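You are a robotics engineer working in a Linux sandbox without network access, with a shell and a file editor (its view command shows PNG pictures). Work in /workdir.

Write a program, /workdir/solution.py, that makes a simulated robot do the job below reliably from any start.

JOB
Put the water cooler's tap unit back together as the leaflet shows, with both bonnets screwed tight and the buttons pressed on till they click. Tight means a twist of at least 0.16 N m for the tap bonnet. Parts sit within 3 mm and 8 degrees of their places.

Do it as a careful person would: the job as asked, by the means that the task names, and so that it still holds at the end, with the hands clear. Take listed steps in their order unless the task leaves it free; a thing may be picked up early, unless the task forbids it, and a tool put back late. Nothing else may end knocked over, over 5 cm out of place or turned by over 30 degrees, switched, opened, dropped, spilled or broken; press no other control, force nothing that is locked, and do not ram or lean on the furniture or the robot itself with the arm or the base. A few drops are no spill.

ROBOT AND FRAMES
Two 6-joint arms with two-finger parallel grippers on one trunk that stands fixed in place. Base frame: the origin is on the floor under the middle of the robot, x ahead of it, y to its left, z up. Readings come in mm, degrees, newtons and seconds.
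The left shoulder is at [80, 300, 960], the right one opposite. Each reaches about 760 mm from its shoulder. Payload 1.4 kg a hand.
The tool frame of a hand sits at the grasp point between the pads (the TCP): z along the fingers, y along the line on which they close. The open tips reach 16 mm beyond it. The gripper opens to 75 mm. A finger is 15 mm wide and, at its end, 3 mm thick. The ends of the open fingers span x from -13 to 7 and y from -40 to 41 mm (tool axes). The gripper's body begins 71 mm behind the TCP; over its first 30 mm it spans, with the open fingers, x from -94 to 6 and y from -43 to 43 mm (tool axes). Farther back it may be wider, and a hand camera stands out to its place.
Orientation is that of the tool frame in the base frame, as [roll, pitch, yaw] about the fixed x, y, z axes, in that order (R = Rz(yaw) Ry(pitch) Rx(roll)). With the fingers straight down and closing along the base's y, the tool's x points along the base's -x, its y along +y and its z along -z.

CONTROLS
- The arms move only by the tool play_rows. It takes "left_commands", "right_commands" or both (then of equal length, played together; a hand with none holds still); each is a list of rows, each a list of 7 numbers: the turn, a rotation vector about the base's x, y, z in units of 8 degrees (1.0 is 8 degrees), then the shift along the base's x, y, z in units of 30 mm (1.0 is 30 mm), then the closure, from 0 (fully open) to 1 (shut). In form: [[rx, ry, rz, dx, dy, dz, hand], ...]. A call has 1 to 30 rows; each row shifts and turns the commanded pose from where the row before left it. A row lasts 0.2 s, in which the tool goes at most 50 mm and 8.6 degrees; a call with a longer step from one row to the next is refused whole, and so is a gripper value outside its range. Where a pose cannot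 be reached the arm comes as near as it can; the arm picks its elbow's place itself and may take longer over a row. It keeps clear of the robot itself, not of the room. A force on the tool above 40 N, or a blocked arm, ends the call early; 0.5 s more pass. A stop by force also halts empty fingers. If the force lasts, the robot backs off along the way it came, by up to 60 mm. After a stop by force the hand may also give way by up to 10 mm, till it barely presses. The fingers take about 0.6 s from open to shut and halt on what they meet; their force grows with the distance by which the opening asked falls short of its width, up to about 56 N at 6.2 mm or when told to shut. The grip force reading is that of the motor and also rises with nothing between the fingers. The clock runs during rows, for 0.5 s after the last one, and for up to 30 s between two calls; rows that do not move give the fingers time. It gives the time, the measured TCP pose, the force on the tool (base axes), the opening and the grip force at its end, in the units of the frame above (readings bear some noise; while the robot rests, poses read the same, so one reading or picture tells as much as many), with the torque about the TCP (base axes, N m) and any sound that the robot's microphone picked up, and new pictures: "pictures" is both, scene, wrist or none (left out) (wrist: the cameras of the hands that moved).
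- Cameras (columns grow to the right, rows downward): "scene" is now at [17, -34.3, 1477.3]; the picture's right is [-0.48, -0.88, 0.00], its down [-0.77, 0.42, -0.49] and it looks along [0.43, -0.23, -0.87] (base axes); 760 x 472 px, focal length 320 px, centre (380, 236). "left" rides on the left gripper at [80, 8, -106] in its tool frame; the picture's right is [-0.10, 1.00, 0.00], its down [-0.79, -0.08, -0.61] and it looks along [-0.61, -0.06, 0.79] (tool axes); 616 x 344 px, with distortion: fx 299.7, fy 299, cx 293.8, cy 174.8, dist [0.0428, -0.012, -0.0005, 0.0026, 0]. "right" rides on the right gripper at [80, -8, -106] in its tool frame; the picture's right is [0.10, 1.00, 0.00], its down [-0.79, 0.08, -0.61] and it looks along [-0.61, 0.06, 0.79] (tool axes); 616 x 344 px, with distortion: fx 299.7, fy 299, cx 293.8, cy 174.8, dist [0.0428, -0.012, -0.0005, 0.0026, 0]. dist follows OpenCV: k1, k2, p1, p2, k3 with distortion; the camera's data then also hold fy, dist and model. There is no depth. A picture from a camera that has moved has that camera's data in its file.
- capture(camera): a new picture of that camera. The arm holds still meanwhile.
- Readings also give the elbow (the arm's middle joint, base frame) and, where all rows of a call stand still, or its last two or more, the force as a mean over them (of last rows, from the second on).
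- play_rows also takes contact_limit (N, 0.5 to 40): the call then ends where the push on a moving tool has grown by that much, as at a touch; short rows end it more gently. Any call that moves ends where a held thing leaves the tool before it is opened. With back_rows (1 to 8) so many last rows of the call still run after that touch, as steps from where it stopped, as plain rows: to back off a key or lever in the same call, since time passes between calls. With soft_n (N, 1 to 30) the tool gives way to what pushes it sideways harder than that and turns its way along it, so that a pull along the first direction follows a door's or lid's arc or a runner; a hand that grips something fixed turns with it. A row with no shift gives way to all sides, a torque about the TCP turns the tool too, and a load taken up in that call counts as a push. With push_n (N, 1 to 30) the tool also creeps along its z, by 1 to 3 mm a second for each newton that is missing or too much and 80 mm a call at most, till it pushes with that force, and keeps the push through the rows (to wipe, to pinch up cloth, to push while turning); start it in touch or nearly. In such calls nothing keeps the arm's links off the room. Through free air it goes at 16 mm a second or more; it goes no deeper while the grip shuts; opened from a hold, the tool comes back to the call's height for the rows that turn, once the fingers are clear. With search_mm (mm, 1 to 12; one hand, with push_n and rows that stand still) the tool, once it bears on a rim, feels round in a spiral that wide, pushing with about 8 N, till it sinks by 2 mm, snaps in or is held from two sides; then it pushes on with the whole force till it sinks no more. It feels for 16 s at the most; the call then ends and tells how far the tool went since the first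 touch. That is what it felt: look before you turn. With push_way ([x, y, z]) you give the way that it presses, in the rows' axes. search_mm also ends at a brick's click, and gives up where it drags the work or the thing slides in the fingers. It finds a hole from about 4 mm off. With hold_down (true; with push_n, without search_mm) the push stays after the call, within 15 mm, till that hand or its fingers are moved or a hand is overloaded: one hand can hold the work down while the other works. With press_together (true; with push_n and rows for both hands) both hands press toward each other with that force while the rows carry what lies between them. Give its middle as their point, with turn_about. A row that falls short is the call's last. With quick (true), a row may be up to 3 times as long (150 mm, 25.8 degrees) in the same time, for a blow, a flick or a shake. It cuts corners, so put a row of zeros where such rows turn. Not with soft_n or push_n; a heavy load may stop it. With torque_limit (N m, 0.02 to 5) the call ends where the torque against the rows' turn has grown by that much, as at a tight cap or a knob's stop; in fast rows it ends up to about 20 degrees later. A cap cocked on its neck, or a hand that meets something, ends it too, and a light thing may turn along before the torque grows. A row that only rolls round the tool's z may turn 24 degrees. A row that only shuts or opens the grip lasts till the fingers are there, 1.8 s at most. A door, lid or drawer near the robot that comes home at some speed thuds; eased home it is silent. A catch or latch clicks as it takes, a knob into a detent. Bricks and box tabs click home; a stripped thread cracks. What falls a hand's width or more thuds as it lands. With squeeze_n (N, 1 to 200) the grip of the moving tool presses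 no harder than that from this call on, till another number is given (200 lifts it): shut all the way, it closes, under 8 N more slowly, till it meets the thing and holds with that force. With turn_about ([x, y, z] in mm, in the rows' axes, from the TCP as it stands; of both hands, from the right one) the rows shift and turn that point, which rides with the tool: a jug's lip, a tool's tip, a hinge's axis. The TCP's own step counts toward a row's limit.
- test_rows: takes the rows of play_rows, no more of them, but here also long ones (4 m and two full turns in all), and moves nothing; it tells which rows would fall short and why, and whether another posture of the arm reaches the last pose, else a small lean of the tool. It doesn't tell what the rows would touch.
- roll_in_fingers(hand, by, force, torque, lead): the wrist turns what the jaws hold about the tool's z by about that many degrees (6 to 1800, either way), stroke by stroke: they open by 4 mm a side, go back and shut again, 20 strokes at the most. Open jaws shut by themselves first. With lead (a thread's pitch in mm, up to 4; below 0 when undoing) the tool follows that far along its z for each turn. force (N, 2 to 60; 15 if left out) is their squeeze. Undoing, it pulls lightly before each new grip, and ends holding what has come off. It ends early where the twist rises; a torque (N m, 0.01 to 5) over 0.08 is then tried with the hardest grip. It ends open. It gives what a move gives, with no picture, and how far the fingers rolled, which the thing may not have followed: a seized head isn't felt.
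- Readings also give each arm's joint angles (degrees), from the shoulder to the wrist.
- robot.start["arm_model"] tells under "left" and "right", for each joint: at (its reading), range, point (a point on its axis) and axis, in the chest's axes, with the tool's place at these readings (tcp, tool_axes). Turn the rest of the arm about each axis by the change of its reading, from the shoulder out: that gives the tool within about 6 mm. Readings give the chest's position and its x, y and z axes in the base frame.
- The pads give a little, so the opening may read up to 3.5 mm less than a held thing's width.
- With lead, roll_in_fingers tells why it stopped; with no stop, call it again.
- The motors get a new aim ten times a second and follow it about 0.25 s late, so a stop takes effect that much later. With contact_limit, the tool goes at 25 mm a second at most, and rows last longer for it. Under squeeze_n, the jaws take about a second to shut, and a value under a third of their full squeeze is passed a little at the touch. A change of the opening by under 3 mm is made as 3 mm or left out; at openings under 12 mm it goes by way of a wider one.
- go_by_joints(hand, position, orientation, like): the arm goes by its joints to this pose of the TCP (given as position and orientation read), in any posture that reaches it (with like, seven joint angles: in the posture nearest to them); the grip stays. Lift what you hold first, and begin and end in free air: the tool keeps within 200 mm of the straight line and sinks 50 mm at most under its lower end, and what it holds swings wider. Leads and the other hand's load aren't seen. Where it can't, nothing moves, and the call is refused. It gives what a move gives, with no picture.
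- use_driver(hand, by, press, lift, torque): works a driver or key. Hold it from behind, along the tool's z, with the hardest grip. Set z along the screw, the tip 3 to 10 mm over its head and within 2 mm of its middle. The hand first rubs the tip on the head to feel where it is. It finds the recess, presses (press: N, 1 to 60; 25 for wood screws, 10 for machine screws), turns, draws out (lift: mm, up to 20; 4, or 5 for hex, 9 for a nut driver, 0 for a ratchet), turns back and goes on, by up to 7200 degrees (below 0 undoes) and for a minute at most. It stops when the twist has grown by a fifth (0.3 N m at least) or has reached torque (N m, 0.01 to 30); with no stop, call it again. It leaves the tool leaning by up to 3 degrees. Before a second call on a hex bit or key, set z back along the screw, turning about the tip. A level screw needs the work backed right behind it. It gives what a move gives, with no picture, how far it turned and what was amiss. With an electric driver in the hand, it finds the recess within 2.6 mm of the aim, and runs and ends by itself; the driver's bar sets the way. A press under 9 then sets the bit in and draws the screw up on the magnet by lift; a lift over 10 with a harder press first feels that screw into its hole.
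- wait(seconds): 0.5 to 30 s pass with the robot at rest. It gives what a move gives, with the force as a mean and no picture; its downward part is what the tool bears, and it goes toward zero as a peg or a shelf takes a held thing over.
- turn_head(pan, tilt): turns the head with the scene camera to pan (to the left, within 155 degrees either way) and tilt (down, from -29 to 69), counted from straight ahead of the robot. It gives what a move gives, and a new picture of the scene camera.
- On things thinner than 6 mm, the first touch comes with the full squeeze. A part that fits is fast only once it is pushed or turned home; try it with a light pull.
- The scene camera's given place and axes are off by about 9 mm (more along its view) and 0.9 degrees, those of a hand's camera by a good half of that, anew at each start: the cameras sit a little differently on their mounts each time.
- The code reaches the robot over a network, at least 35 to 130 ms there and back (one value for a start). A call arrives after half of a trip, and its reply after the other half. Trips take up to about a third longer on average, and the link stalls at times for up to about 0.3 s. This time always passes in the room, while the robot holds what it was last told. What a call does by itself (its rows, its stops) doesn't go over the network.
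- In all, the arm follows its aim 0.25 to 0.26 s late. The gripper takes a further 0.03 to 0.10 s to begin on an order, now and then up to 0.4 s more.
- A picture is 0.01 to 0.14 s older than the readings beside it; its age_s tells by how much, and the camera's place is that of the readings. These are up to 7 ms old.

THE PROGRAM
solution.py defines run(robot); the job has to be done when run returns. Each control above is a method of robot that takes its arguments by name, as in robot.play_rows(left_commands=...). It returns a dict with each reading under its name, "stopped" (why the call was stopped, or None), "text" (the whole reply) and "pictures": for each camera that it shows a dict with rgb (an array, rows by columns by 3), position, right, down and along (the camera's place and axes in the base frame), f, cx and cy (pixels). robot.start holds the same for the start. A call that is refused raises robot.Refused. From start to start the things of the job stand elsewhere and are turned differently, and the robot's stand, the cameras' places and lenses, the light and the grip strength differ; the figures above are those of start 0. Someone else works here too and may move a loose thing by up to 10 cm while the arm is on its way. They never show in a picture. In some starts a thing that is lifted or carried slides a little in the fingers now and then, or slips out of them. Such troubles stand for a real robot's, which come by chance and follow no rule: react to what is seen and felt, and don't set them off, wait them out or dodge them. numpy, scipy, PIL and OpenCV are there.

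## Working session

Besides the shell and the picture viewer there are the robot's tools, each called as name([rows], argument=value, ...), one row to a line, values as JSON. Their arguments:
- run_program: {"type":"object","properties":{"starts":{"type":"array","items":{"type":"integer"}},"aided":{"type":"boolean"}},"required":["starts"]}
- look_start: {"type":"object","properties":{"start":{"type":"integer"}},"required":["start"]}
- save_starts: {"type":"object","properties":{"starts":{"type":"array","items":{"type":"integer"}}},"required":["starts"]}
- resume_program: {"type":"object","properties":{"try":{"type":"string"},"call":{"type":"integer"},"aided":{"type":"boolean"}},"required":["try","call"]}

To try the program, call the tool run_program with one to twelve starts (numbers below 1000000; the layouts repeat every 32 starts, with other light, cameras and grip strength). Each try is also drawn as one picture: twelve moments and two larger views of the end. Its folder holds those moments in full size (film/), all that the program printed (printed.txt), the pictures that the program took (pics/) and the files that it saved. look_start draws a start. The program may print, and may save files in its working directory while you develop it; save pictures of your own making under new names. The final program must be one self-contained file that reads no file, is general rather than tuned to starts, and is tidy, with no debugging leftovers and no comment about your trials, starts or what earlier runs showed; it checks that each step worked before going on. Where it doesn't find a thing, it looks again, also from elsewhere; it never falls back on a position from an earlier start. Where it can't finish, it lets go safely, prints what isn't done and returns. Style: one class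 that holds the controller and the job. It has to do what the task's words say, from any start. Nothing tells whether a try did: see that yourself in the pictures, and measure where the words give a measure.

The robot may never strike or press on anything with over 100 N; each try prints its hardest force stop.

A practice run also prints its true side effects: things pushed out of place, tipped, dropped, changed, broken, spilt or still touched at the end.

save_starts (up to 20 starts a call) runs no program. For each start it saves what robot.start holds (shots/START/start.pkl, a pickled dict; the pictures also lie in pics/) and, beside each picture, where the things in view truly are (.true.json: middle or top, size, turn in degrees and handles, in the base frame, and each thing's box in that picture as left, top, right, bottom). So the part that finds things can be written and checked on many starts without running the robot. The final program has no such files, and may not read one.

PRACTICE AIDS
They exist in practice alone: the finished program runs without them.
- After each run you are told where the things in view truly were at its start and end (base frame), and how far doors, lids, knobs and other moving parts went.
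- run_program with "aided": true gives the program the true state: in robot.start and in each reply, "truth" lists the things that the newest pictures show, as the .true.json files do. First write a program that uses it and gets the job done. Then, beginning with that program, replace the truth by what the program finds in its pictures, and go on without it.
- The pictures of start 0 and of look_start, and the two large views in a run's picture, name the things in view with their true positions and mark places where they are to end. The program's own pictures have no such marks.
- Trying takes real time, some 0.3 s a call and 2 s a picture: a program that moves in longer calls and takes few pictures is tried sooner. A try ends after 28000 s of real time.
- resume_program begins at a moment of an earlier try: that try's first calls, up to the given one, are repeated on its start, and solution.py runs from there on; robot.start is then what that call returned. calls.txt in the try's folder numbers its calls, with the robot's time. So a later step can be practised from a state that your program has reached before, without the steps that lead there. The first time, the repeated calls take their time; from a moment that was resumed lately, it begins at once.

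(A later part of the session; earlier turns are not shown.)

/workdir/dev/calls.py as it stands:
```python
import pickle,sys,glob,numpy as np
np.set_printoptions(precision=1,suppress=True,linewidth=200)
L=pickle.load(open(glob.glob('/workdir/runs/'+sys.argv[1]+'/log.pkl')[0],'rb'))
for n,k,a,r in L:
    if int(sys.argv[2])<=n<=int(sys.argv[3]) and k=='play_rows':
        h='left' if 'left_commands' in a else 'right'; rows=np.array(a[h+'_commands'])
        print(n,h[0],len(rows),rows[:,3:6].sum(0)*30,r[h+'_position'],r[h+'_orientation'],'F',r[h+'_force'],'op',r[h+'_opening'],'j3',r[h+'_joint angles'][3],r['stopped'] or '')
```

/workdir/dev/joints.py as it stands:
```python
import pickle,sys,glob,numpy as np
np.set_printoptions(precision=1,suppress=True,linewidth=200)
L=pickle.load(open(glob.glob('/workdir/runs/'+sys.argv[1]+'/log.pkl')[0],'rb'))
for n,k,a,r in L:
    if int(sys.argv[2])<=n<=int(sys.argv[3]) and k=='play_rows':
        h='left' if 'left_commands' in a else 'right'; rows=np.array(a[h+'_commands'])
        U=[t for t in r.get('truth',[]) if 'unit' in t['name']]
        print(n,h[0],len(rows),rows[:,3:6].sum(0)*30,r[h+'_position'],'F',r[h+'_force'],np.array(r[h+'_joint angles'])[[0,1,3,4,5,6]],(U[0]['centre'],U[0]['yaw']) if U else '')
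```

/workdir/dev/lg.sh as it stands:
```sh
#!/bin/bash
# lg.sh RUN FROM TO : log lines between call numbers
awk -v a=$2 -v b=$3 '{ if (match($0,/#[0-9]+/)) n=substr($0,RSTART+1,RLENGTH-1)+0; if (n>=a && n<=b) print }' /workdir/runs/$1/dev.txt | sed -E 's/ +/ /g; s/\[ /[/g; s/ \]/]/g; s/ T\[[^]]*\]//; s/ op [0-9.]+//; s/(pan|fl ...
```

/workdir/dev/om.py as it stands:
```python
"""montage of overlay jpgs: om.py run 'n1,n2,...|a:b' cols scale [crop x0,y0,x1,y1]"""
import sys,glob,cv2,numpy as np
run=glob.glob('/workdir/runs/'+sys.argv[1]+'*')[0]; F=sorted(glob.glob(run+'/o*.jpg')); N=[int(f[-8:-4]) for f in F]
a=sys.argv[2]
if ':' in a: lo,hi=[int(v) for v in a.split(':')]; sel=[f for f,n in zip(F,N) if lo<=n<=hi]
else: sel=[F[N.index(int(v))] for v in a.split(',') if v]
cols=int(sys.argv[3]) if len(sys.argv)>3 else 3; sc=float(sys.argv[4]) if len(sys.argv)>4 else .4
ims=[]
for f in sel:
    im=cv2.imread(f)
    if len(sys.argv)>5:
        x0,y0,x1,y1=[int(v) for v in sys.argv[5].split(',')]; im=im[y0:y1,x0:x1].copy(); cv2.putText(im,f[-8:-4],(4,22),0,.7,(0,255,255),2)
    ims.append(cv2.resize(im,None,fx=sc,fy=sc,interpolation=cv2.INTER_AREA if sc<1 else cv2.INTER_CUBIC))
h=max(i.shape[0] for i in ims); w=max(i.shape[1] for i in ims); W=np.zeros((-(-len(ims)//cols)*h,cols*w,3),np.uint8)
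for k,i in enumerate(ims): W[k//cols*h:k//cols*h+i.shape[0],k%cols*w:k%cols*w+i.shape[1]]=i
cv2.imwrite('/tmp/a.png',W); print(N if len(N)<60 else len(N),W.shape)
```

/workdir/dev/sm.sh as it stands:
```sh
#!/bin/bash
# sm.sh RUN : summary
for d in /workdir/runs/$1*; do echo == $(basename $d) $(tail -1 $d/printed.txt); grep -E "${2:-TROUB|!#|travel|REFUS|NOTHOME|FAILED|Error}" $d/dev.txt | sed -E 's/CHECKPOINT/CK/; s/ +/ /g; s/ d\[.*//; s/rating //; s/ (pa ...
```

```bash
cd /workdir && dev/sm.sh 033_start69 "TROUB|!#|travel|REFUS|NOTHOME|FAILED|Error|PLAN spring"; dev/sm.sh 033_start71 "TROUB|!#|travel|REFUS|NOTHOME|FAILED|Error";  dev/sm.sh 033_start92 "TROUB|!#|travel|REFUS|NOTHOME|FAILED|Error"
```

```text
== 033_start69 calls 1299 cpu 133
 travel left 22 NONE [ 294.1 487.6 1030.5] 10s
 travel left 11 4 [ 294.1 487.6 1030.5] 1s
 PLAN spring 1 right grasp 5 lean 42 20.5 to [ 0. 52.1 192. ] [0. 0. 1.] 1s
 NOTHOME spring behind [3.7 3.8] above [20.4 20.6]
 NOTHOME spring behind [0.3 0.4] above [21.1 21.1]
 NOTHOME spring behind [1. 1.2] above [20.9 20.9]
 NOTHOME spring behind [0.2 0.4] above [20.6 20.7]
 TROUBLE #513 the spring did not go home
 PLAN spring 1 right grasp 5 lean 42 20.5 to [ 0. 52.1 192. ] [0. 0. 1.] 1s
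 TROUBLE #535 the spring has moved
 PLAN spring 1 right grasp 5 lean 42 20.5 to [ 0. 52.1 192. ] [0. 0. 1.] 1s
 NOTHOME spring behind [4.3 4.2] above [1.7 1.7]
 NOTHOME spring behind [8.6 8.5] above [1.2 1.3]
 PLAN spring -1 right grasp 5 lean 42 20.5 to [ 0. -52.1 192. ] [0. 0. 1.] 1s
 !#935 stopped in row 7 (right hand): the torque grew by the amount asked; the commanded pose is now the measu
 !#944 stopped in row 4 (right hand): the torque grew by the amount asked; the commanded pose is now the measu
 !#1176 stopped in row 17 (left hand): the torque grew by the amount asked; the commanded pose is now the meas
 !#1186 stopped in row 17 (left hand): the torque grew by the amount asked; the commanded pose is now the meas
 !#1236 heard: snap
 !#1289 heard: snap
== 033_start71 calls 1559 cpu 192
 !#56 stopped in row 3 (left hand): the held thing left the tool; the commanded pose is now the measured one
 TROUBLE #56 the pan slipped out
 NOTHOME pan behind [-2.6 -0.7] above [7. 3.] 
 !#217 stopped in row 9 (right hand): the held thing left the tool; the commanded pose is now the measured one
 TROUBLE #219 the grille slipped out
 travel right 22 6 [385.5 -97. 826.5] 3s
 !#248 stopped in row 14 (right hand): the held thing left the tool; the commanded pose is now the measured on
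 TROUBLE #250 the grille slipped out
 NOTHOME grille behind [2.1 0.5] above [2.1 1.8]
 NOTHOME grille behind [-0.5 -0.4] above [4.6 3.9]
 NOTHOME bonnet behind [2.5 2.4] above [8.8 9.3]
 !#1190 stopped in row 15 (left hand): the torque grew by the amount asked; the commanded pose is now the meas
 !#1198 stopped in row 4 (left hand): the torque grew by the amount asked; the commanded pose is now the measu
 !#1447 stopped in row 26 (right hand): the torque grew by the amount asked; the commanded pose is now the mea
 !#1458 stopped in row 12 (right hand): the torque grew by the amount asked; the commanded pose is now the mea
 !#1501 heard: snap
 !#1548 heard: snap
== 033_start92 calls 1183 cpu 128
 travel left 22 4 [250.7 247.3 799.7] 4s
 !#667 stopped in row 11 (right hand): the torque grew by the amount asked; the commanded pose is now the meas
 !#801 stopped in row 27 (right hand): the torque grew by the amount asked; the commanded pose is now the meas
 !#812 stopped in row 12 (right hand): the torque grew by the amount asked; the commanded pose is now the meas
 !#1079 stopped in row 7 (left hand): the torque grew by the amount asked; the commanded pose is now the measu
 !#1088 stopped in row 10 (left hand): the torque grew by the amount asked; the commanded pose is now the meas
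 !#1127 heard: snap
 !#1173 heard: snap
```

```bash
cd /workdir && dev/lg.sh 033_start77 1311 1400 170 | cut -c1-170; rm -f /tmp/a.png; python3 dev/om.py 033_start77 1315:1400 4 0.38
```

```text
 !#1311 stopped in row 6 (right hand): the torque grew by the amount asked; the commanded pose is now the measured one
 twist #1312 4 of 12 True [-0.2, -0.6, -0.2] [-0.22, 0.1, 0.16] unit [-2.6 -2.2] 2.1
 #1314 R un47 un61 UNSEEN @unit [-0.2 52. 169.] ax[0. -0.2] y0.0 d[0.4 0. 0.] t0
 INSTALLED bonnet 1
 CHECKPOINT bonnet-1 call 1315 t 2062.2 cpu 193
 PLAN bonnet None right grasp 24 lean 0 rating 20.4 to [-163. 40. 17.4] [1. -0. 0.] 1s
 > take #1317
 #1320 R un99 bo71 bo73 @mat [100.3 -375.8 17.3] ax[4. -57.2] y-86.0 d[0.3 0.5 0.3] t90
 #1322 R un99 bo89 @mat [99.7 -376. 17.3] ax[4. -57.2] y-86.0 d[-0.2 0.3 0.3] t90
 #1324 R un99 bo82 @mat [99.8 -376. 17.3] ax[4. -57.2] y-86.0 d[-0.1 0.3 0.3] t90
 settle 5 [-0. -0.5 0.3 5.9 -0.3 3.4] FAIL
 TROUBLE #1329 the hand did not reach the bonnet
 PLAN bonnet None right grasp 24 lean 0 rating 20.0 to [-163. 40. 17.4] [1. 0. 0.] 1s
 > take #1332
 #1336 R un99 bo95 @mat [99.8 -376.1 17.2] ax[4. -57.2] y-86.0 d[-0.1 0.1 0.2] t90
 #1338 R un99 bo97 @mat [99.9 -376.1 17.2] ax[3.9 -57.2] y-86.1 d[-0.1 0.2 0.2] t90
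 #1340 R un99 bo87 @mat [99.9 -376. 17.2] ax[3.9 -57.2] y-86.0 d[-0. 0.3 0.2] t90
 settle 1 [-0.2 -0.2 0.9 -0.1 0.5 0.2] 
 #1345 R un99 bo85 @right [96.2 -375.1 62.8] ax[2.5 -57.2] y-177.8 d[-0.3 -0.1 0.5] t91
 > lay_down #1345
 #1349 R un76 bo52 bo82 @right [-156.4 46.9 58.1] ax[57.3 -1.7] y-91.7 d[1.9 2.7 6.6] t89
 #1351 R un93 bo68 bo51 @right [-158.7 47.8 26.5] ax[57.2 -3.] y-93.0 d[2.6 2.2 6.5] t90
 settle 4 [-0.7 0. 0.3 -0.8 -0.2 -2.2] FAIL
 nudge #1356 [-0.7 0.2 0.7 -0.6 -0.4 -4.1] h 5.8 F[0.6 2.5 4.9]
 nudge #1357 [-0.7 0.3 0.7 -0.5 -0.1 -4.] h 5.4 F[-0.1 2.1 4.5]
 TROUBLE #1358 the hand did not get clear
 PLAN bonnet -1 left grasp 5 lean 90 rating 18.3 to [0. -52.1 169.] [0. 0. 1.] 1s
 > take #1362
 #1366 L un96 bo65 bo64 @mat [-162.7 56.5 17.4] ax[57.2 -3.6] y-93.6 d[-0.6 -1.9 0.4] t89
 #1368 L un94 bo62 bo67 @mat [-163.1 57.1 17.4] ax[57.2 -3.7] y-93.7 d[-1. -1.3 0.4] t89
 #1370 L un93 bo60 bo62 @mat [-163.4 57.1 17.3] ax[57.2 -3.8] y-93.8 d[-1.3 -1.5 0.3] t89
 settle 1 [0. -0.5 -0.3 -0. 0.2 0.3] 
 #1375 L un97 bo74 bo74 @left [-163.2 57.6 65.1] ax[57.2 -3.8] y22.6 d[-0.1 -1.1 0.3] t90
 > mate #1375
 #1379 L bo70 bo73 @left [3.4 -51.1 251.] ax[0.3 -0.7] y-10.4 d[-1.6 4. -0.] t1
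 #1384 L pl80 bo69 bo72 R un71 un87 pl72 bo45 bo47 @left [4.6 -54.1 234.9] ax[0.3 -0.9] y-10.2 d[-0.1 0. -1.1] t1
 settle 6 [0.7 -0.3 1.5 0.2 0. -1.5] 
 #1392 L pl85 bo72 bo71 R un88 pl85 bo42 bo50 @left [1.3 -54.2 236.6] ax[0.3 0.7] y-11.9 d[0.7 0.4 -0.4] t1
 settle 2 [0.5 -0.6 1.6 -0.1 -0. 0.1] 
 #1396 L pl83 bo71 bo74 R un85 pl95 bo48 bo46 @left [0.9 -53.9 234.7] ax[0.6 0.4] y-11.9 d[0.4 0.6 -0.3] t0
 TROUBLE #1396 the hand with the bonnet pushes the unit
 > lay_down #1398
451 (1305, 1872, 3)
```

View /tmp/a.png

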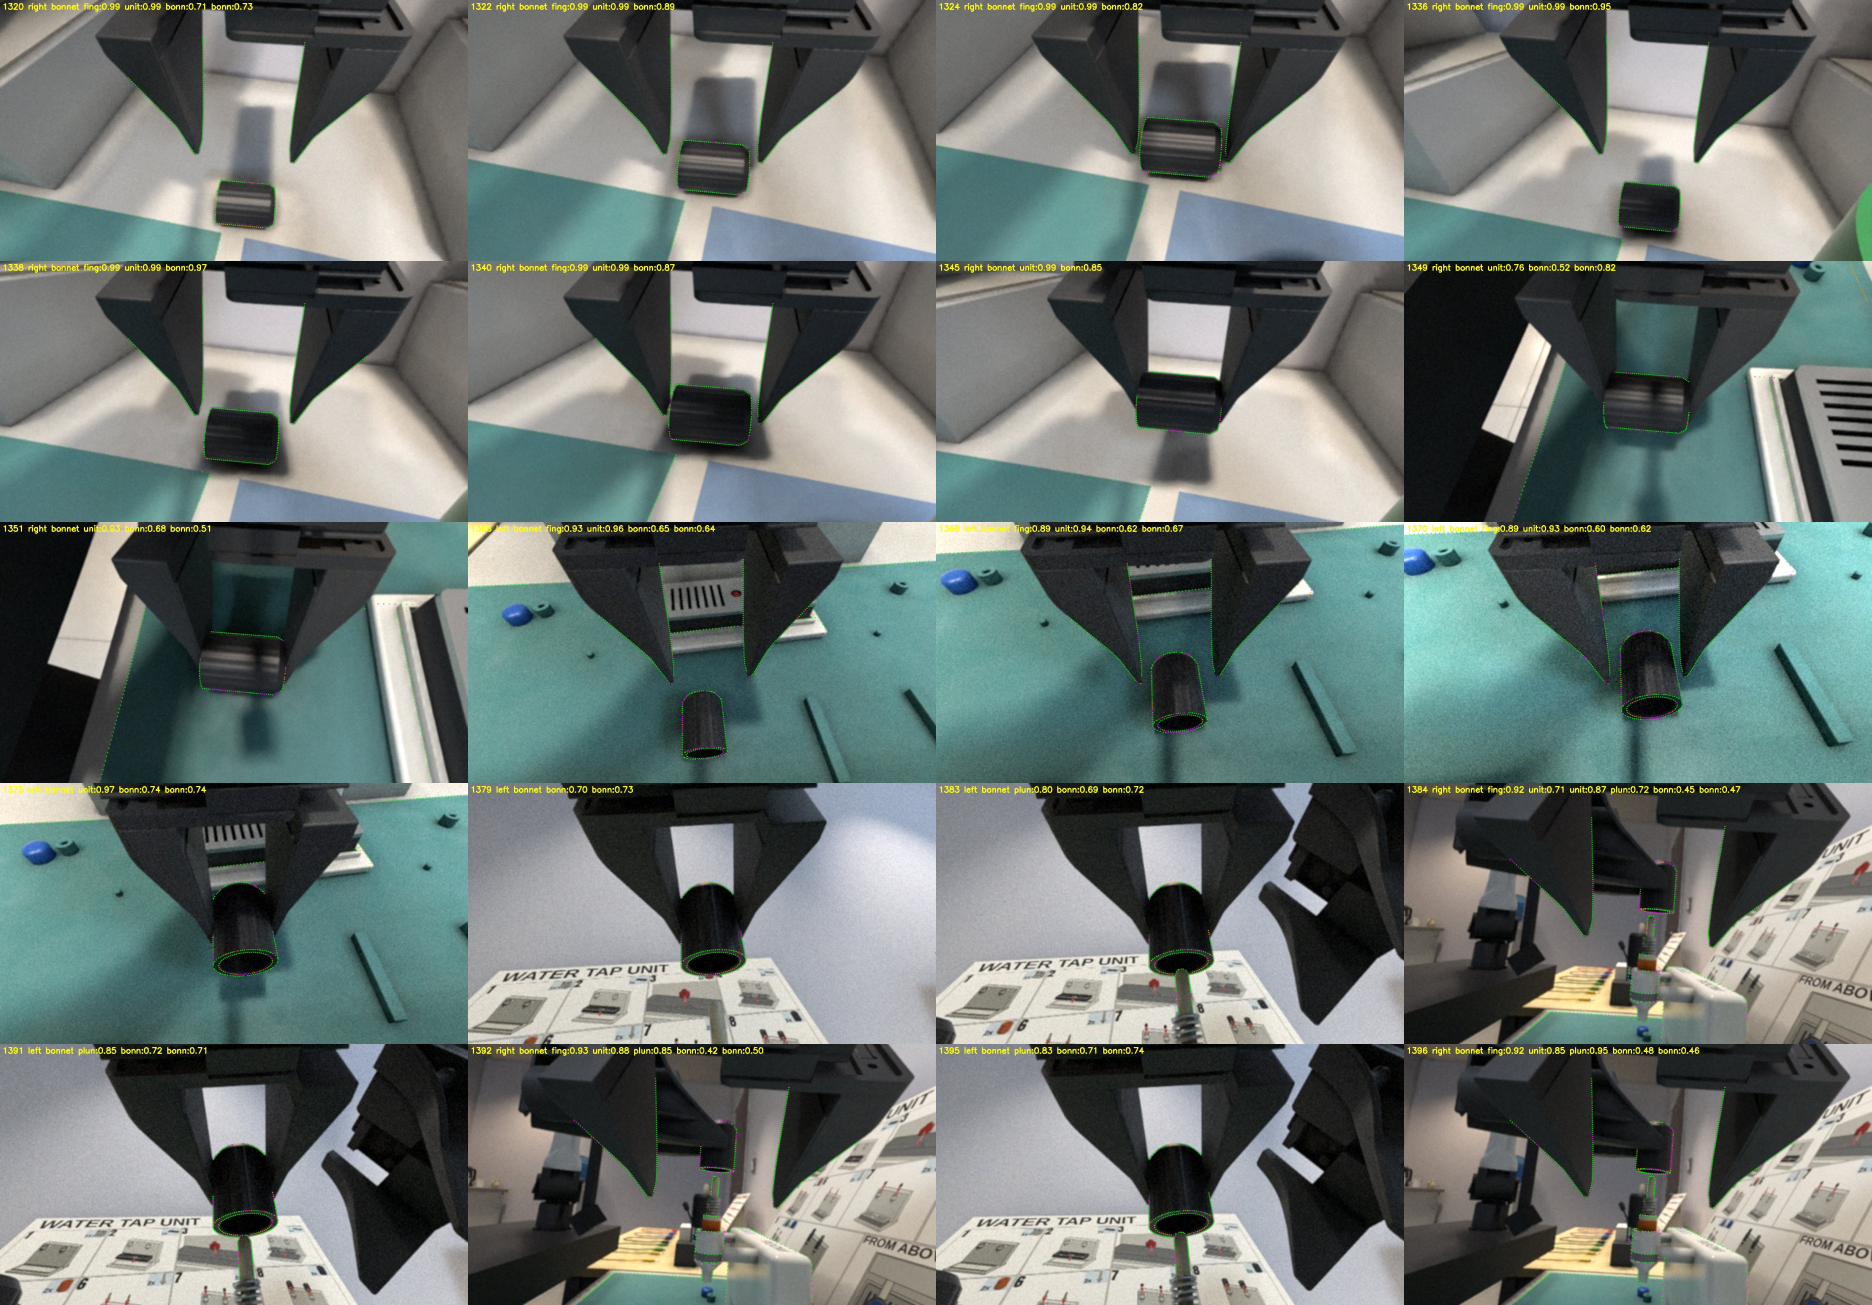

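```bash
cd /workdir && python3 dev/calls.py 033_start77 1322 1331 | cut -c1-150;  python3 dev/joints.py 033_start77 1323 1329 | cut -c1-150; python3 dev/joints.py 033_start77 1356 1361 | cut -c1-150; dev/lg.sh 033_start69 440 640 150 | grep -v -E "^ settle" | head -90
```

```text
1323 r 4 [ -1.7  -1.3 -22.4] [504.0, -368.6, 771.8] [-179.5, -0.9, -173.4] F [0.1, -0.1, 0.4] op 56.4 j3 58.5 
1325 r 2 [ 2.8  0.9 -2.4] [504.0, -368.5, 764.6] [-179.4, -0.3, -173.2] F [1.3, -0.9, -0.2] op 56.4 j3 60.1 
1326 r 1 [4.2 0.1 1.6] [506.4, -368.1, 763.8] [-179.3, 0.2, -173.1] F [0.7, -0.1, -0.1] op 56.4 j3 60.1 
1327 r 1 [-4.3  1.2  0.4] [500.5, -367.5, 762.9] [-179.5, -1.1, -173.3] F [-1.8, 0.2, -0.4] op 56.4 j3 60.5 
1328 r 2 [ 8.5 -0.6  2.4] [511.2, -368.0, 767.4] [-179.1, 1.0, -174.0] F [-0.3, 0.0, 0.2] op 56.4 j3 59.1 
1329 r 2 [-11.9   1.1  -4.5] [500.2, -366.7, 762.0] [-179.5, -1.0, -173.5] F [1.5, -1.2, -0.9] op 56.4 j3 60.8 
1330 r 8 [ 3.7  0.1 51.6] [500.6, -365.8, 805.4] [-179.6, -1.3, -173.5] F [1.2, 0.2, -0.8] op 56.4 j3 56.7 
1331 r 30 [-135.5  -81.8  294. ] [368.9, -447.0, 1108.8] [-177.5, 30.6, 165.1] F [1.0, -1.2, 2.0] op 56.4 j3 74.2 
1323 r 4 [ -1.7  -1.3 -22.4] [504.0, -368.6, 771.8] F [0.1, -0.1, 0.4] [ -7.2  62.   58.5  60.2  90.7 -13.7] 
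1325 r 2 [ 2.8  0.9 -2.4] [504.0, -368.5, 764.6] F [1.3, -0.9, -0.2] [ -7.2  62.   60.1  58.1  90.7 -14. ] 
1326 r 1 [4.2 0.1 1.6] [506.4, -368.1, 763.8] F [0.7, -0.1, -0.1] [ -7.1  62.   60.1  57.5  90.7 -14. ] 
1327 r 1 [-4.3  1.2  0.4] [500.5, -367.5, 762.9] F [-1.8, 0.2, -0.4] [ -7.1  62.1  60.5  58.4  90.7 -13.8] 
1328 r 2 [ 8.5 -0.6  2.4] [511.2, -368.0, 767.4] F [-0.3, 0.0, 0.2] [ -7.1  62.   59.1  57.7  90.6 -13.1] 
1329 r 2 [-11.9   1.1  -4.5] [500.2, -366.7, 762.0] F [1.5, -1.2, -0.9] [ -7.   62.   60.8  58.   90.7 -13.5] 
1356 r 1 [-0.6 -0.7 -3.5] [248.3, 71.9, 771.2] F [0.6, 2.5, 4.9] [ 68.   76.1  36.4  85.   96.6 -21.5] ([405.0, 31.0, 829.0], -87.0)
1357 r 1 [ 0.5 -0.  -0.3] [248.6, 71.6, 771.1] F [-0.1, 2.1, 4.5] [ 67.9  75.9  36.8  84.7  96.6 -21.5] ([405.0, 31.0, 829.0], -87.0)
1358 r 2 [0. 0. 0.] [248.6, 71.5, 771.9] F [-0.2, 0.7, 0.0] [ 67.9  75.9  36.7  84.9  96.7 -21.5] ([405.0, 31.0, 829.0], -87.0)
1359 r 6 [ 4.7 10.4 42. ] [252.1, 78.1, 798.7] F [1.6, 1.5, -0.6] [ 67.9  73.8  33.9  87.8  96.7 -21.6] ([405.0, 31.0, 829.0], -87.0)
1360 r 30 [  13.3 -188.7   77. ] [265.5, -105.9, 876.6] F [1.1, 1.0, -0.6] [ 52.5  26.3 100.6  65.2 100.3 -20.7] ([405.0, 31.0, 829.0], -87.0)
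1361 r 30 [  11.1 -198.6  117.6] [276.7, -307.5, 998.8] F [0.3, 0.6, 0.4] [ -1.3 -15.3 112.5  70.9 100.1  37.9] 
 nudge #440 [0.8 -0.9 -1.4 -1.3 -1.6 -4.2] h 20.1 F[-1.1 -0.5 3.4]
 > feel #440
 nudge #441 [0.9 -1.2 -1.6 0.1 -1. 0.5] h 19.6 F[0.8 1.3 2.4]
 nudge #442 [1.2 -0.8 -2. -0.3 -0.5 -0.] h 19.7 F[-0.4 0.5 1.4]
 nudge #443 [0.4 -1.1 -1. -0.2 0.8 -0.2] h 19.9 F[0.2 0.3 2.8]
 nudge #444 [0.9 -0.8 -1.6 1.5 1.1 -0.] h 19.9 F[-0.3 -0.1 2.2]
 nudge #445 [0.9 -0.7 -1.6 1.2 -0.4 0.2] h 19.8 F[-0.9 0. 3.]
 nudge #446 [0.4 -0.7 -1.2 -0.6 -0.5 -0.1] h 19.9 F[1.1 1. 1.2]
 nudge #447 [0.2 -0.7 -1.5 -0.3 0.8 0.] h 19.9 F[0.6 -0.3 3.2]
 nudge #448 [0. -0.8 -1. 1.4 2.7 0.4] h 19.5 F[-1. -0.5 3.3]
 nudge #449 [0.3 0.1 -1.9 1.9 1.6 -0.1] h 19.5 F[-2. -0.5 4.1]
 nudge #450 [0.3 0.1 -1.8 1.7 -0.7 -0.] h 19.6 F[0. 0.5 4.1]
 nudge #451 [0.4 0. -1.6 0.4 -1.4 -0.4] h 20.0 F[0.4 1.1 2.7]
 nudge #452 [-0. -0.2 -1.3 0.5 0.1 -0.] h 20.0 F[0.5 -0.7 2.7]
 #456 L un86 pl83 sp89 sp99 R un86 pl83 sp40 sp65 @right [1.4 51.5 213.2] ax[0.3 -0.5] y41.2 d[1. -0.6 20.7] t2
 NOTHOME spring behind [0.3 0.4] above [21.1 21.1] @unit [0.8 52.3 177.1] ax[0.3 0.1] y-0.0 d[0.5 0.4 0.6] t0
 #459 L un80 pl81 sp99 sp91 R un88 pl84 sp15 sp50 @right [0.8 50.4 231.2] ax[0. 0.] y41.1 d[1.4 -0.6 19.7] t2
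 nudge #464 [-1. -0.8 0.4 -0.2 0.3 0.8] h 34.9 F[0.6 0.7 1.5]
 nudge #465 [-0.2 -2. 0.6 1.6 1.5 4.1] h 26.3 F[-1.3 -0.5 -1.3]
 nudge #466 [0.1 -2.2 0.4 0.5 0. 1.2] h 20.6 F[-0.5 0.1 1.1]
 nudge #467 [0.3 -2.1 0.2 -0. 0. -4.] h 20.1 F[-0.4 -1.7 1.8]
 nudge #468 [0.3 -2.1 0.1 0. -0. -4.5] h 20.1 F[-0.7 -0.9 0.9]
 > feel #468
 nudge #469 [0.3 -2.1 -0. 0.4 0. 0.5] h 19.7 F[0.5 0.6 2.2]
 nudge #470 [0.4 -2.1 -0.3 -0.5 -1.2 -0.5] h 20.2 F[0.6 1.3 2.4]
 nudge #471 [0.1 -2.4 0.3 0. 0.6 0.6] h 19.6 F[-0.8 -1.1 3.6]
 nudge #472 [0.6 -1.8 -0.7 1.3 0.9 -0.3] h 19.9 F[-1.2 0.2 1.7]
 nudge #473 [1.2 -1.3 -2. 0.9 -1.2 -0.] h 19.9 F[-0.4 -0.2 2.9]
 nudge #474 [1.2 -1.6 -2. -0.9 -1.1 -0.2] h 20.1 F[1.3 0.4 1.4]
 nudge #475 [1. -1.6 -2.1 -0.8 0.4 0.] h 20.1 F[0.2 0. 3.2]
 nudge #476 [0.8 -1.8 -1.4 1. 2.2 0.4] h 19.7 F[-0.1 -0.9 3.]
 nudge #477 [1.2 -1. -2.7 2.3 1.4 0.2] h 19.4 F[-1.9 -1.3 4.9]
 nudge #478 [1.1 -1.1 -2.4 2.3 -0.6 -0.2] h 19.7 F[-0.2 0.9 3.3]
 nudge #479 [1.2 -1.1 -2.3 -0. -2. 0.2] h 19.5 F[0. 0.4 3.3]
 nudge #480 [0.8 -1.3 -2. 0.1 -0.1 -0.3] h 19.8 F[1.1 0.5 4.4]
 #484 L un80 pl67 sp99 sp99 R un84 pl73 sp19 sp56 @right [2.3 52.2 212.9] ax[0.3 -0.1] y42.1 d[0.9 0.2 20.5] t1
 NOTHOME spring behind [1. 1.2] above [20.9 20.9] @unit [1. 52.3 177.1] ax[0.4 0.1] y-0.0 d[0.7 0.3 0.6] t0
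 #487 L un81 pl78 sp99 sp99 R un86 pl80 sp08 sp26 UNSEEN @right [0.9 50.4 232.9] ax[0.4 -0.] y42.0 d[1.5 -0.6 21.4] t1
 nudge #491 [-0.3 -1.3 -1. 0.1 0.6 0.4] h 36.4 F[0.3 0.1 0.3]
 nudge #492 [-0.1 -2. -0.7 0.8 0.6 0.9] h 30.9 F[-0.6 -0.8 -1.2]
 nudge #493 [0.2 -1.9 -1.1 -0.7 -0.6 -0.1] h 26.5 F[0.9 0. 1.6]
 nudge #494 [0.1 -1.9 -0.9 0.1 0.5 0.5] h 21.5 F[0.4 1.5 0.8]
 nudge #495 [-0.1 -1.9 -0.7 -0.3 -0.2 -4.] h 21.0 F[0.2 -0.3 0.4]
 nudge #496 [-0.2 -1.8 -0.7 -1.1 -0.9 -4.6] h 21.1 F[-0.4 -0.2 2.2]
 > feel #496
 nudge #497 [-0.2 -1.8 -0.8 -0.5 -0.7 0.4] h 20.7 F[1.9 0.7 3.]
 nudge #498 [-0.4 -1.7 -0.9 0.1 -0.2 -0.2] h 20.9 F[-0.2 0.7 2.5]
 nudge #499 [0.4 -0.8 -3.3 0.6 0.9 -0.1] h 21.0 F[-0.4 -0.1 2.3]
 nudge #500 [0.4 -0.7 -3. 1.8 1.3 0.2] h 20.7 F[-0.2 -0.9 3.5]
 nudge #501 [0.5 -0.6 -3.1 1.5 -0.5 -0.] h 20.8 F[-1.4 0. 3.1]
 nudge #502 [0.3 -0.8 -2.9 -1. -1.2 -0.5] h 21.3 F[1.6 0.9 1.9]
 nudge #503 [0.1 -0.8 -3.1 -0.8 0.4 0.5] h 20.7 F[0.5 -0.9 4.1]
 nudge #504 [-0.1 -1. -2.6 1.3 2.1 0.4] h 20.3 F[-0.8 -1. 3.2]
 nudge #505 [0.5 -0.2 -4. 2.4 1.1 -0.4] h 20.7 F[-0.2 -0.8 3.3]
 nudge #506 [0.4 -0.1 -3.6 1.9 -1. -0.1] h 20.7 F[-0.2 0.3 5.]
 nudge #507 [0.4 -0.2 -3.6 0.8 -1.8 -0.3] h 21.0 F[0.7 0.1 1.9]
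 nudge #508 [0.3 -0.1 -3.6 0.4 0. -0.1] h 21.1 F[-0.7 -0.3 1.8]
 #512 L un84 pl74 sp90 sp99 R un81 pl75 sp41 sp59 @right [1.5 51.8 212.7] ax[0.6 1.4] y43.5 d[1.2 -0. 20.3] t1
 NOTHOME spring behind [0.2 0.4] above [20.6 20.7] @unit [1. 52.3 177.1] ax[0.3 0.] y-0.0 d[0.7 0.3 0.6] t0
 TROUBLE #513 the spring did not go home
 > lay_down #516
 #519 R sp23 sp64 @right [179.9 -312.4 36.1] ax[8.4 1.6] y0.5 d[-0.7 1.2 15.5] t2
 #521 R sp56 sp65 @right [185.4 -316.9 15.7] ax[-1.1 0.1] y-0.7 d[-4.6 -2.5 14.3] t12
 nudge #526 [0.1 2.3 -0.4 -5.8 -0. -5.7] h -175.6 F[0.9 -0.4 1.]
 nudge #527 [0.1 2. -0.4 -6. 0.1 -4.3] h -175.8 F[-1.5 0.3 4.]
 #530 R sp41 sp58 @mat [190.3 -327.7 0.1] ax[0. 0.] y-0.3 d[-4.6 -14.3 0.6] t0
 PLAN spring 1 right grasp 5 lean 42 rating 20.5 to [0. 52.1 192.] [0. 0. 1.] 1s
 > take #532
 #535 R sp36 sp93 @mat [192.2 -315.7 0.1] ax[0. 0.] y4.4 d[-2.7 -2.3 0.6] t0
 TROUBLE #535 the spring has moved
 PLAN spring 1 right grasp 5 lean 42 rating 20.5 to [0. 52.1 192.] [0. 0. 1.] 1s
 > take #537
 #540 R sp86 @mat [192.1 -315.3 0.1] ax[0. 0.] y10.2 d[-2.8 -1.9 0.6] t0
 #542 R sp90 @mat [193.4 -315.6 0.] ax[0. 0.] y10.3 d[-1.5 -2.3 0.6] t0
 #546 R sp73 @mat [194.6 -315.5 0.] ax[0. 0.] y9.9 d[-0.3 -2.2 0.6] t0
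 #553 R sp68 @right [185.9 -316.5 51.1] ax[0.1 -0.] y-0.2 d[-0. -2.1 -0.4] t1
 > mate #553
 #557 R un95 sp36 sp73 @right [-4.4 49.6 245.4] ax[4.9 2.] y20.2 d[-2. -1.1 1.9] t1
 #561 L un89 pl70 sp53 R un95 pl78 sp76 @right [0.8 53.5 238.7] ax[4.2 1.3] y20.3 d[-1. -0.3 1.2] t7
 nudge #570 [0.3 -2.8 -0.2 -4.4 -4.2 -4.] h 40.4 F[-0.2 0.5 1.4]
 nudge #571 [0.2 -3.3 0.3 0.4 1. -0.2] h 36.1 F[-0.5 0.3 0.4]
 nudge #572 [-0.1 -2.8 0.2 -2.3 -1.8 -2.5] h 34.1 F[0. -0.1 1.3]
 nudge #573 [0.4 -3.7 0.5 1. 1.6 2.6] h 26.9 F[0.6 1.1 -0.1]
 nudge #574 [0.3 -3.6 0.6 -0.9 -0.5 0.7] h 21.7 F[-0.4 -1.5 0.2]
 nudge #575 [1. -4.3 0.8 0.5 1.1 2.1] h 15.1 F[-1.6 -1.4 -0.1]
 nudge #576 [0.4 -3.9 0.9 0.1 0.5 1.1] h 9.5 F[-0.2 0. 0.6]
 nudge #577 [0.4 -4.3 1.1 -0.1 -0.4 -0.7] h 5.7 F[-0.4 -0.8 0.9]
 nudge #578 [0.7 -4.1 1. -1.3 -0.6 -2.1] h 3.3 F[-0.1 -0.9 1.]
 nudge #579 [0.2 -4.1 1.6 -2. -1.6 -3.8] h 2.8 F[0.2 -1.1 1.]
 nudge #580 [-0.7 -3.7 2.1 -3.2 -2.6 -4.4] h 2.8 F[1.7 -0.2 1.3]
```

```bash
cd /workdir && dev/lg.sh 033_start69 405 440 150; rm -f /tmp/a.png; python3 dev/om.py 033_start69 410:460 5 0.75 380,180,880,688 | cut -c1-50
```

```text
 nudge #405 [2.2 -0.7 -1.8 0.9 0.7 1.2] h 22.5 F[0.8 0.1 0.5]
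 nudge #406 [2.3 -0.8 -1.8 -0.4 -0.5 0.] h 18.0 F[0.2 0.8 0.9]
 nudge #407 [2.5 -1.1 -1.8 -0.4 -0.6 -1.7] h 15.2 F[-0.1 -0.6 0.1]
 nudge #408 [2.5 -1.1 -1.7 -0.8 -0.8 -2.9] h 13.6 F[0.2 -1. 0.3]
 nudge #409 [2.6 -1.1 -1.8 -0.2 -0.4 -1.1] h 10.2 F[0.8 0.8 0.3]
 nudge #410 [3. -1.5 -1.7 0.1 0.3 1.] h 4.7 F[-1.4 -1.8 0.1]
 nudge #411 [3.1 -1.7 -1.4 0.1 0.3 -2.] h 2.2 F[0.1 -1.1 -0.4]
 nudge #412 [3. -2. -1.3 0. -0.6 -2.1] h 1.1 F[-2. -1.2 0.4]
 nudge #413 [3.1 -1.7 -1.7 -0.8 -0.9 -2.5] h 1.5 F[-0.1 -0.6 -0.2]
 nudge #414 [2.8 -1.3 -1.6 -2.5 -2.1 -3.2] h 1.2 F[-1. 0.2 1.9]
 #417 L un83 pl29 sp44 sp82 R un88 pl39 sp25 sp56 @right [4.5 55.7 213.] ax[3.7 4.9] y41.5 d[2.5 1.4 20.5] t5
 NOTHOME spring behind [3.7 3.8] above [20.4 20.6] @unit [0.4 51.9 177.1] ax[0.4 0.2] y-0.0 d[-0.9 -2. -0.5] t5
 #420 L un84 pl52 sp89 sp99 R un90 pl58 sp44 sp57 @right [3.6 54.7 232.6] ax[4. 4.9] y41.6 d[1.7 1.5 19.1] t5
 settle 8 [-0.2 0.1 -1. 0.3 0.3 0.1] 
 #430 L un85 pl78 sp99 sp99 R un89 pl83 sp19 sp42 @right [0.5 51.7 232.] ax[-0.1 0.2] y41.0 d[1.1 -0.3 19.5] t2
 settle 3 [0.1 0.3 -1.4 -0.1 -0. 0.8] 
 nudge #434 [0.5 -0.1 -1.4 -0.2 0.2 0.2] h 35.4 F[0.5 0.8 1.]
 nudge #435 [0.8 -0.8 -1.2 0.2 0.4 1.6] h 29.3 F[-0.9 -0.7 -0.1]
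 nudge #436 [1.1 -1.4 -1. 1.1 0.9 0.9] h 24.0 F[-0.9 -1. 0.4]
 nudge #437 [1.2 -1.5 -1. -0.3 -0.4 -1.1] h 20.6 F[0.2 0. 0.1]
 nudge #438 [1. -1.4 -1.1 -0.6 -0.8 -3.6] h 19.7 F[-0.5 -0.6 0.9]
 nudge #439 [0.7 -0.7 -1.4 -1.8 -2. -5.2] h 20.4 F[-1.1 -0.4 2.9]
 nudge #440 [0.8 -0.9 -1.4 -1.3 -1.6 -4.2] h 20.1 F[-1.1 -0.5 3.4]
 > feel #440
262 (762, 1875, 3)
```

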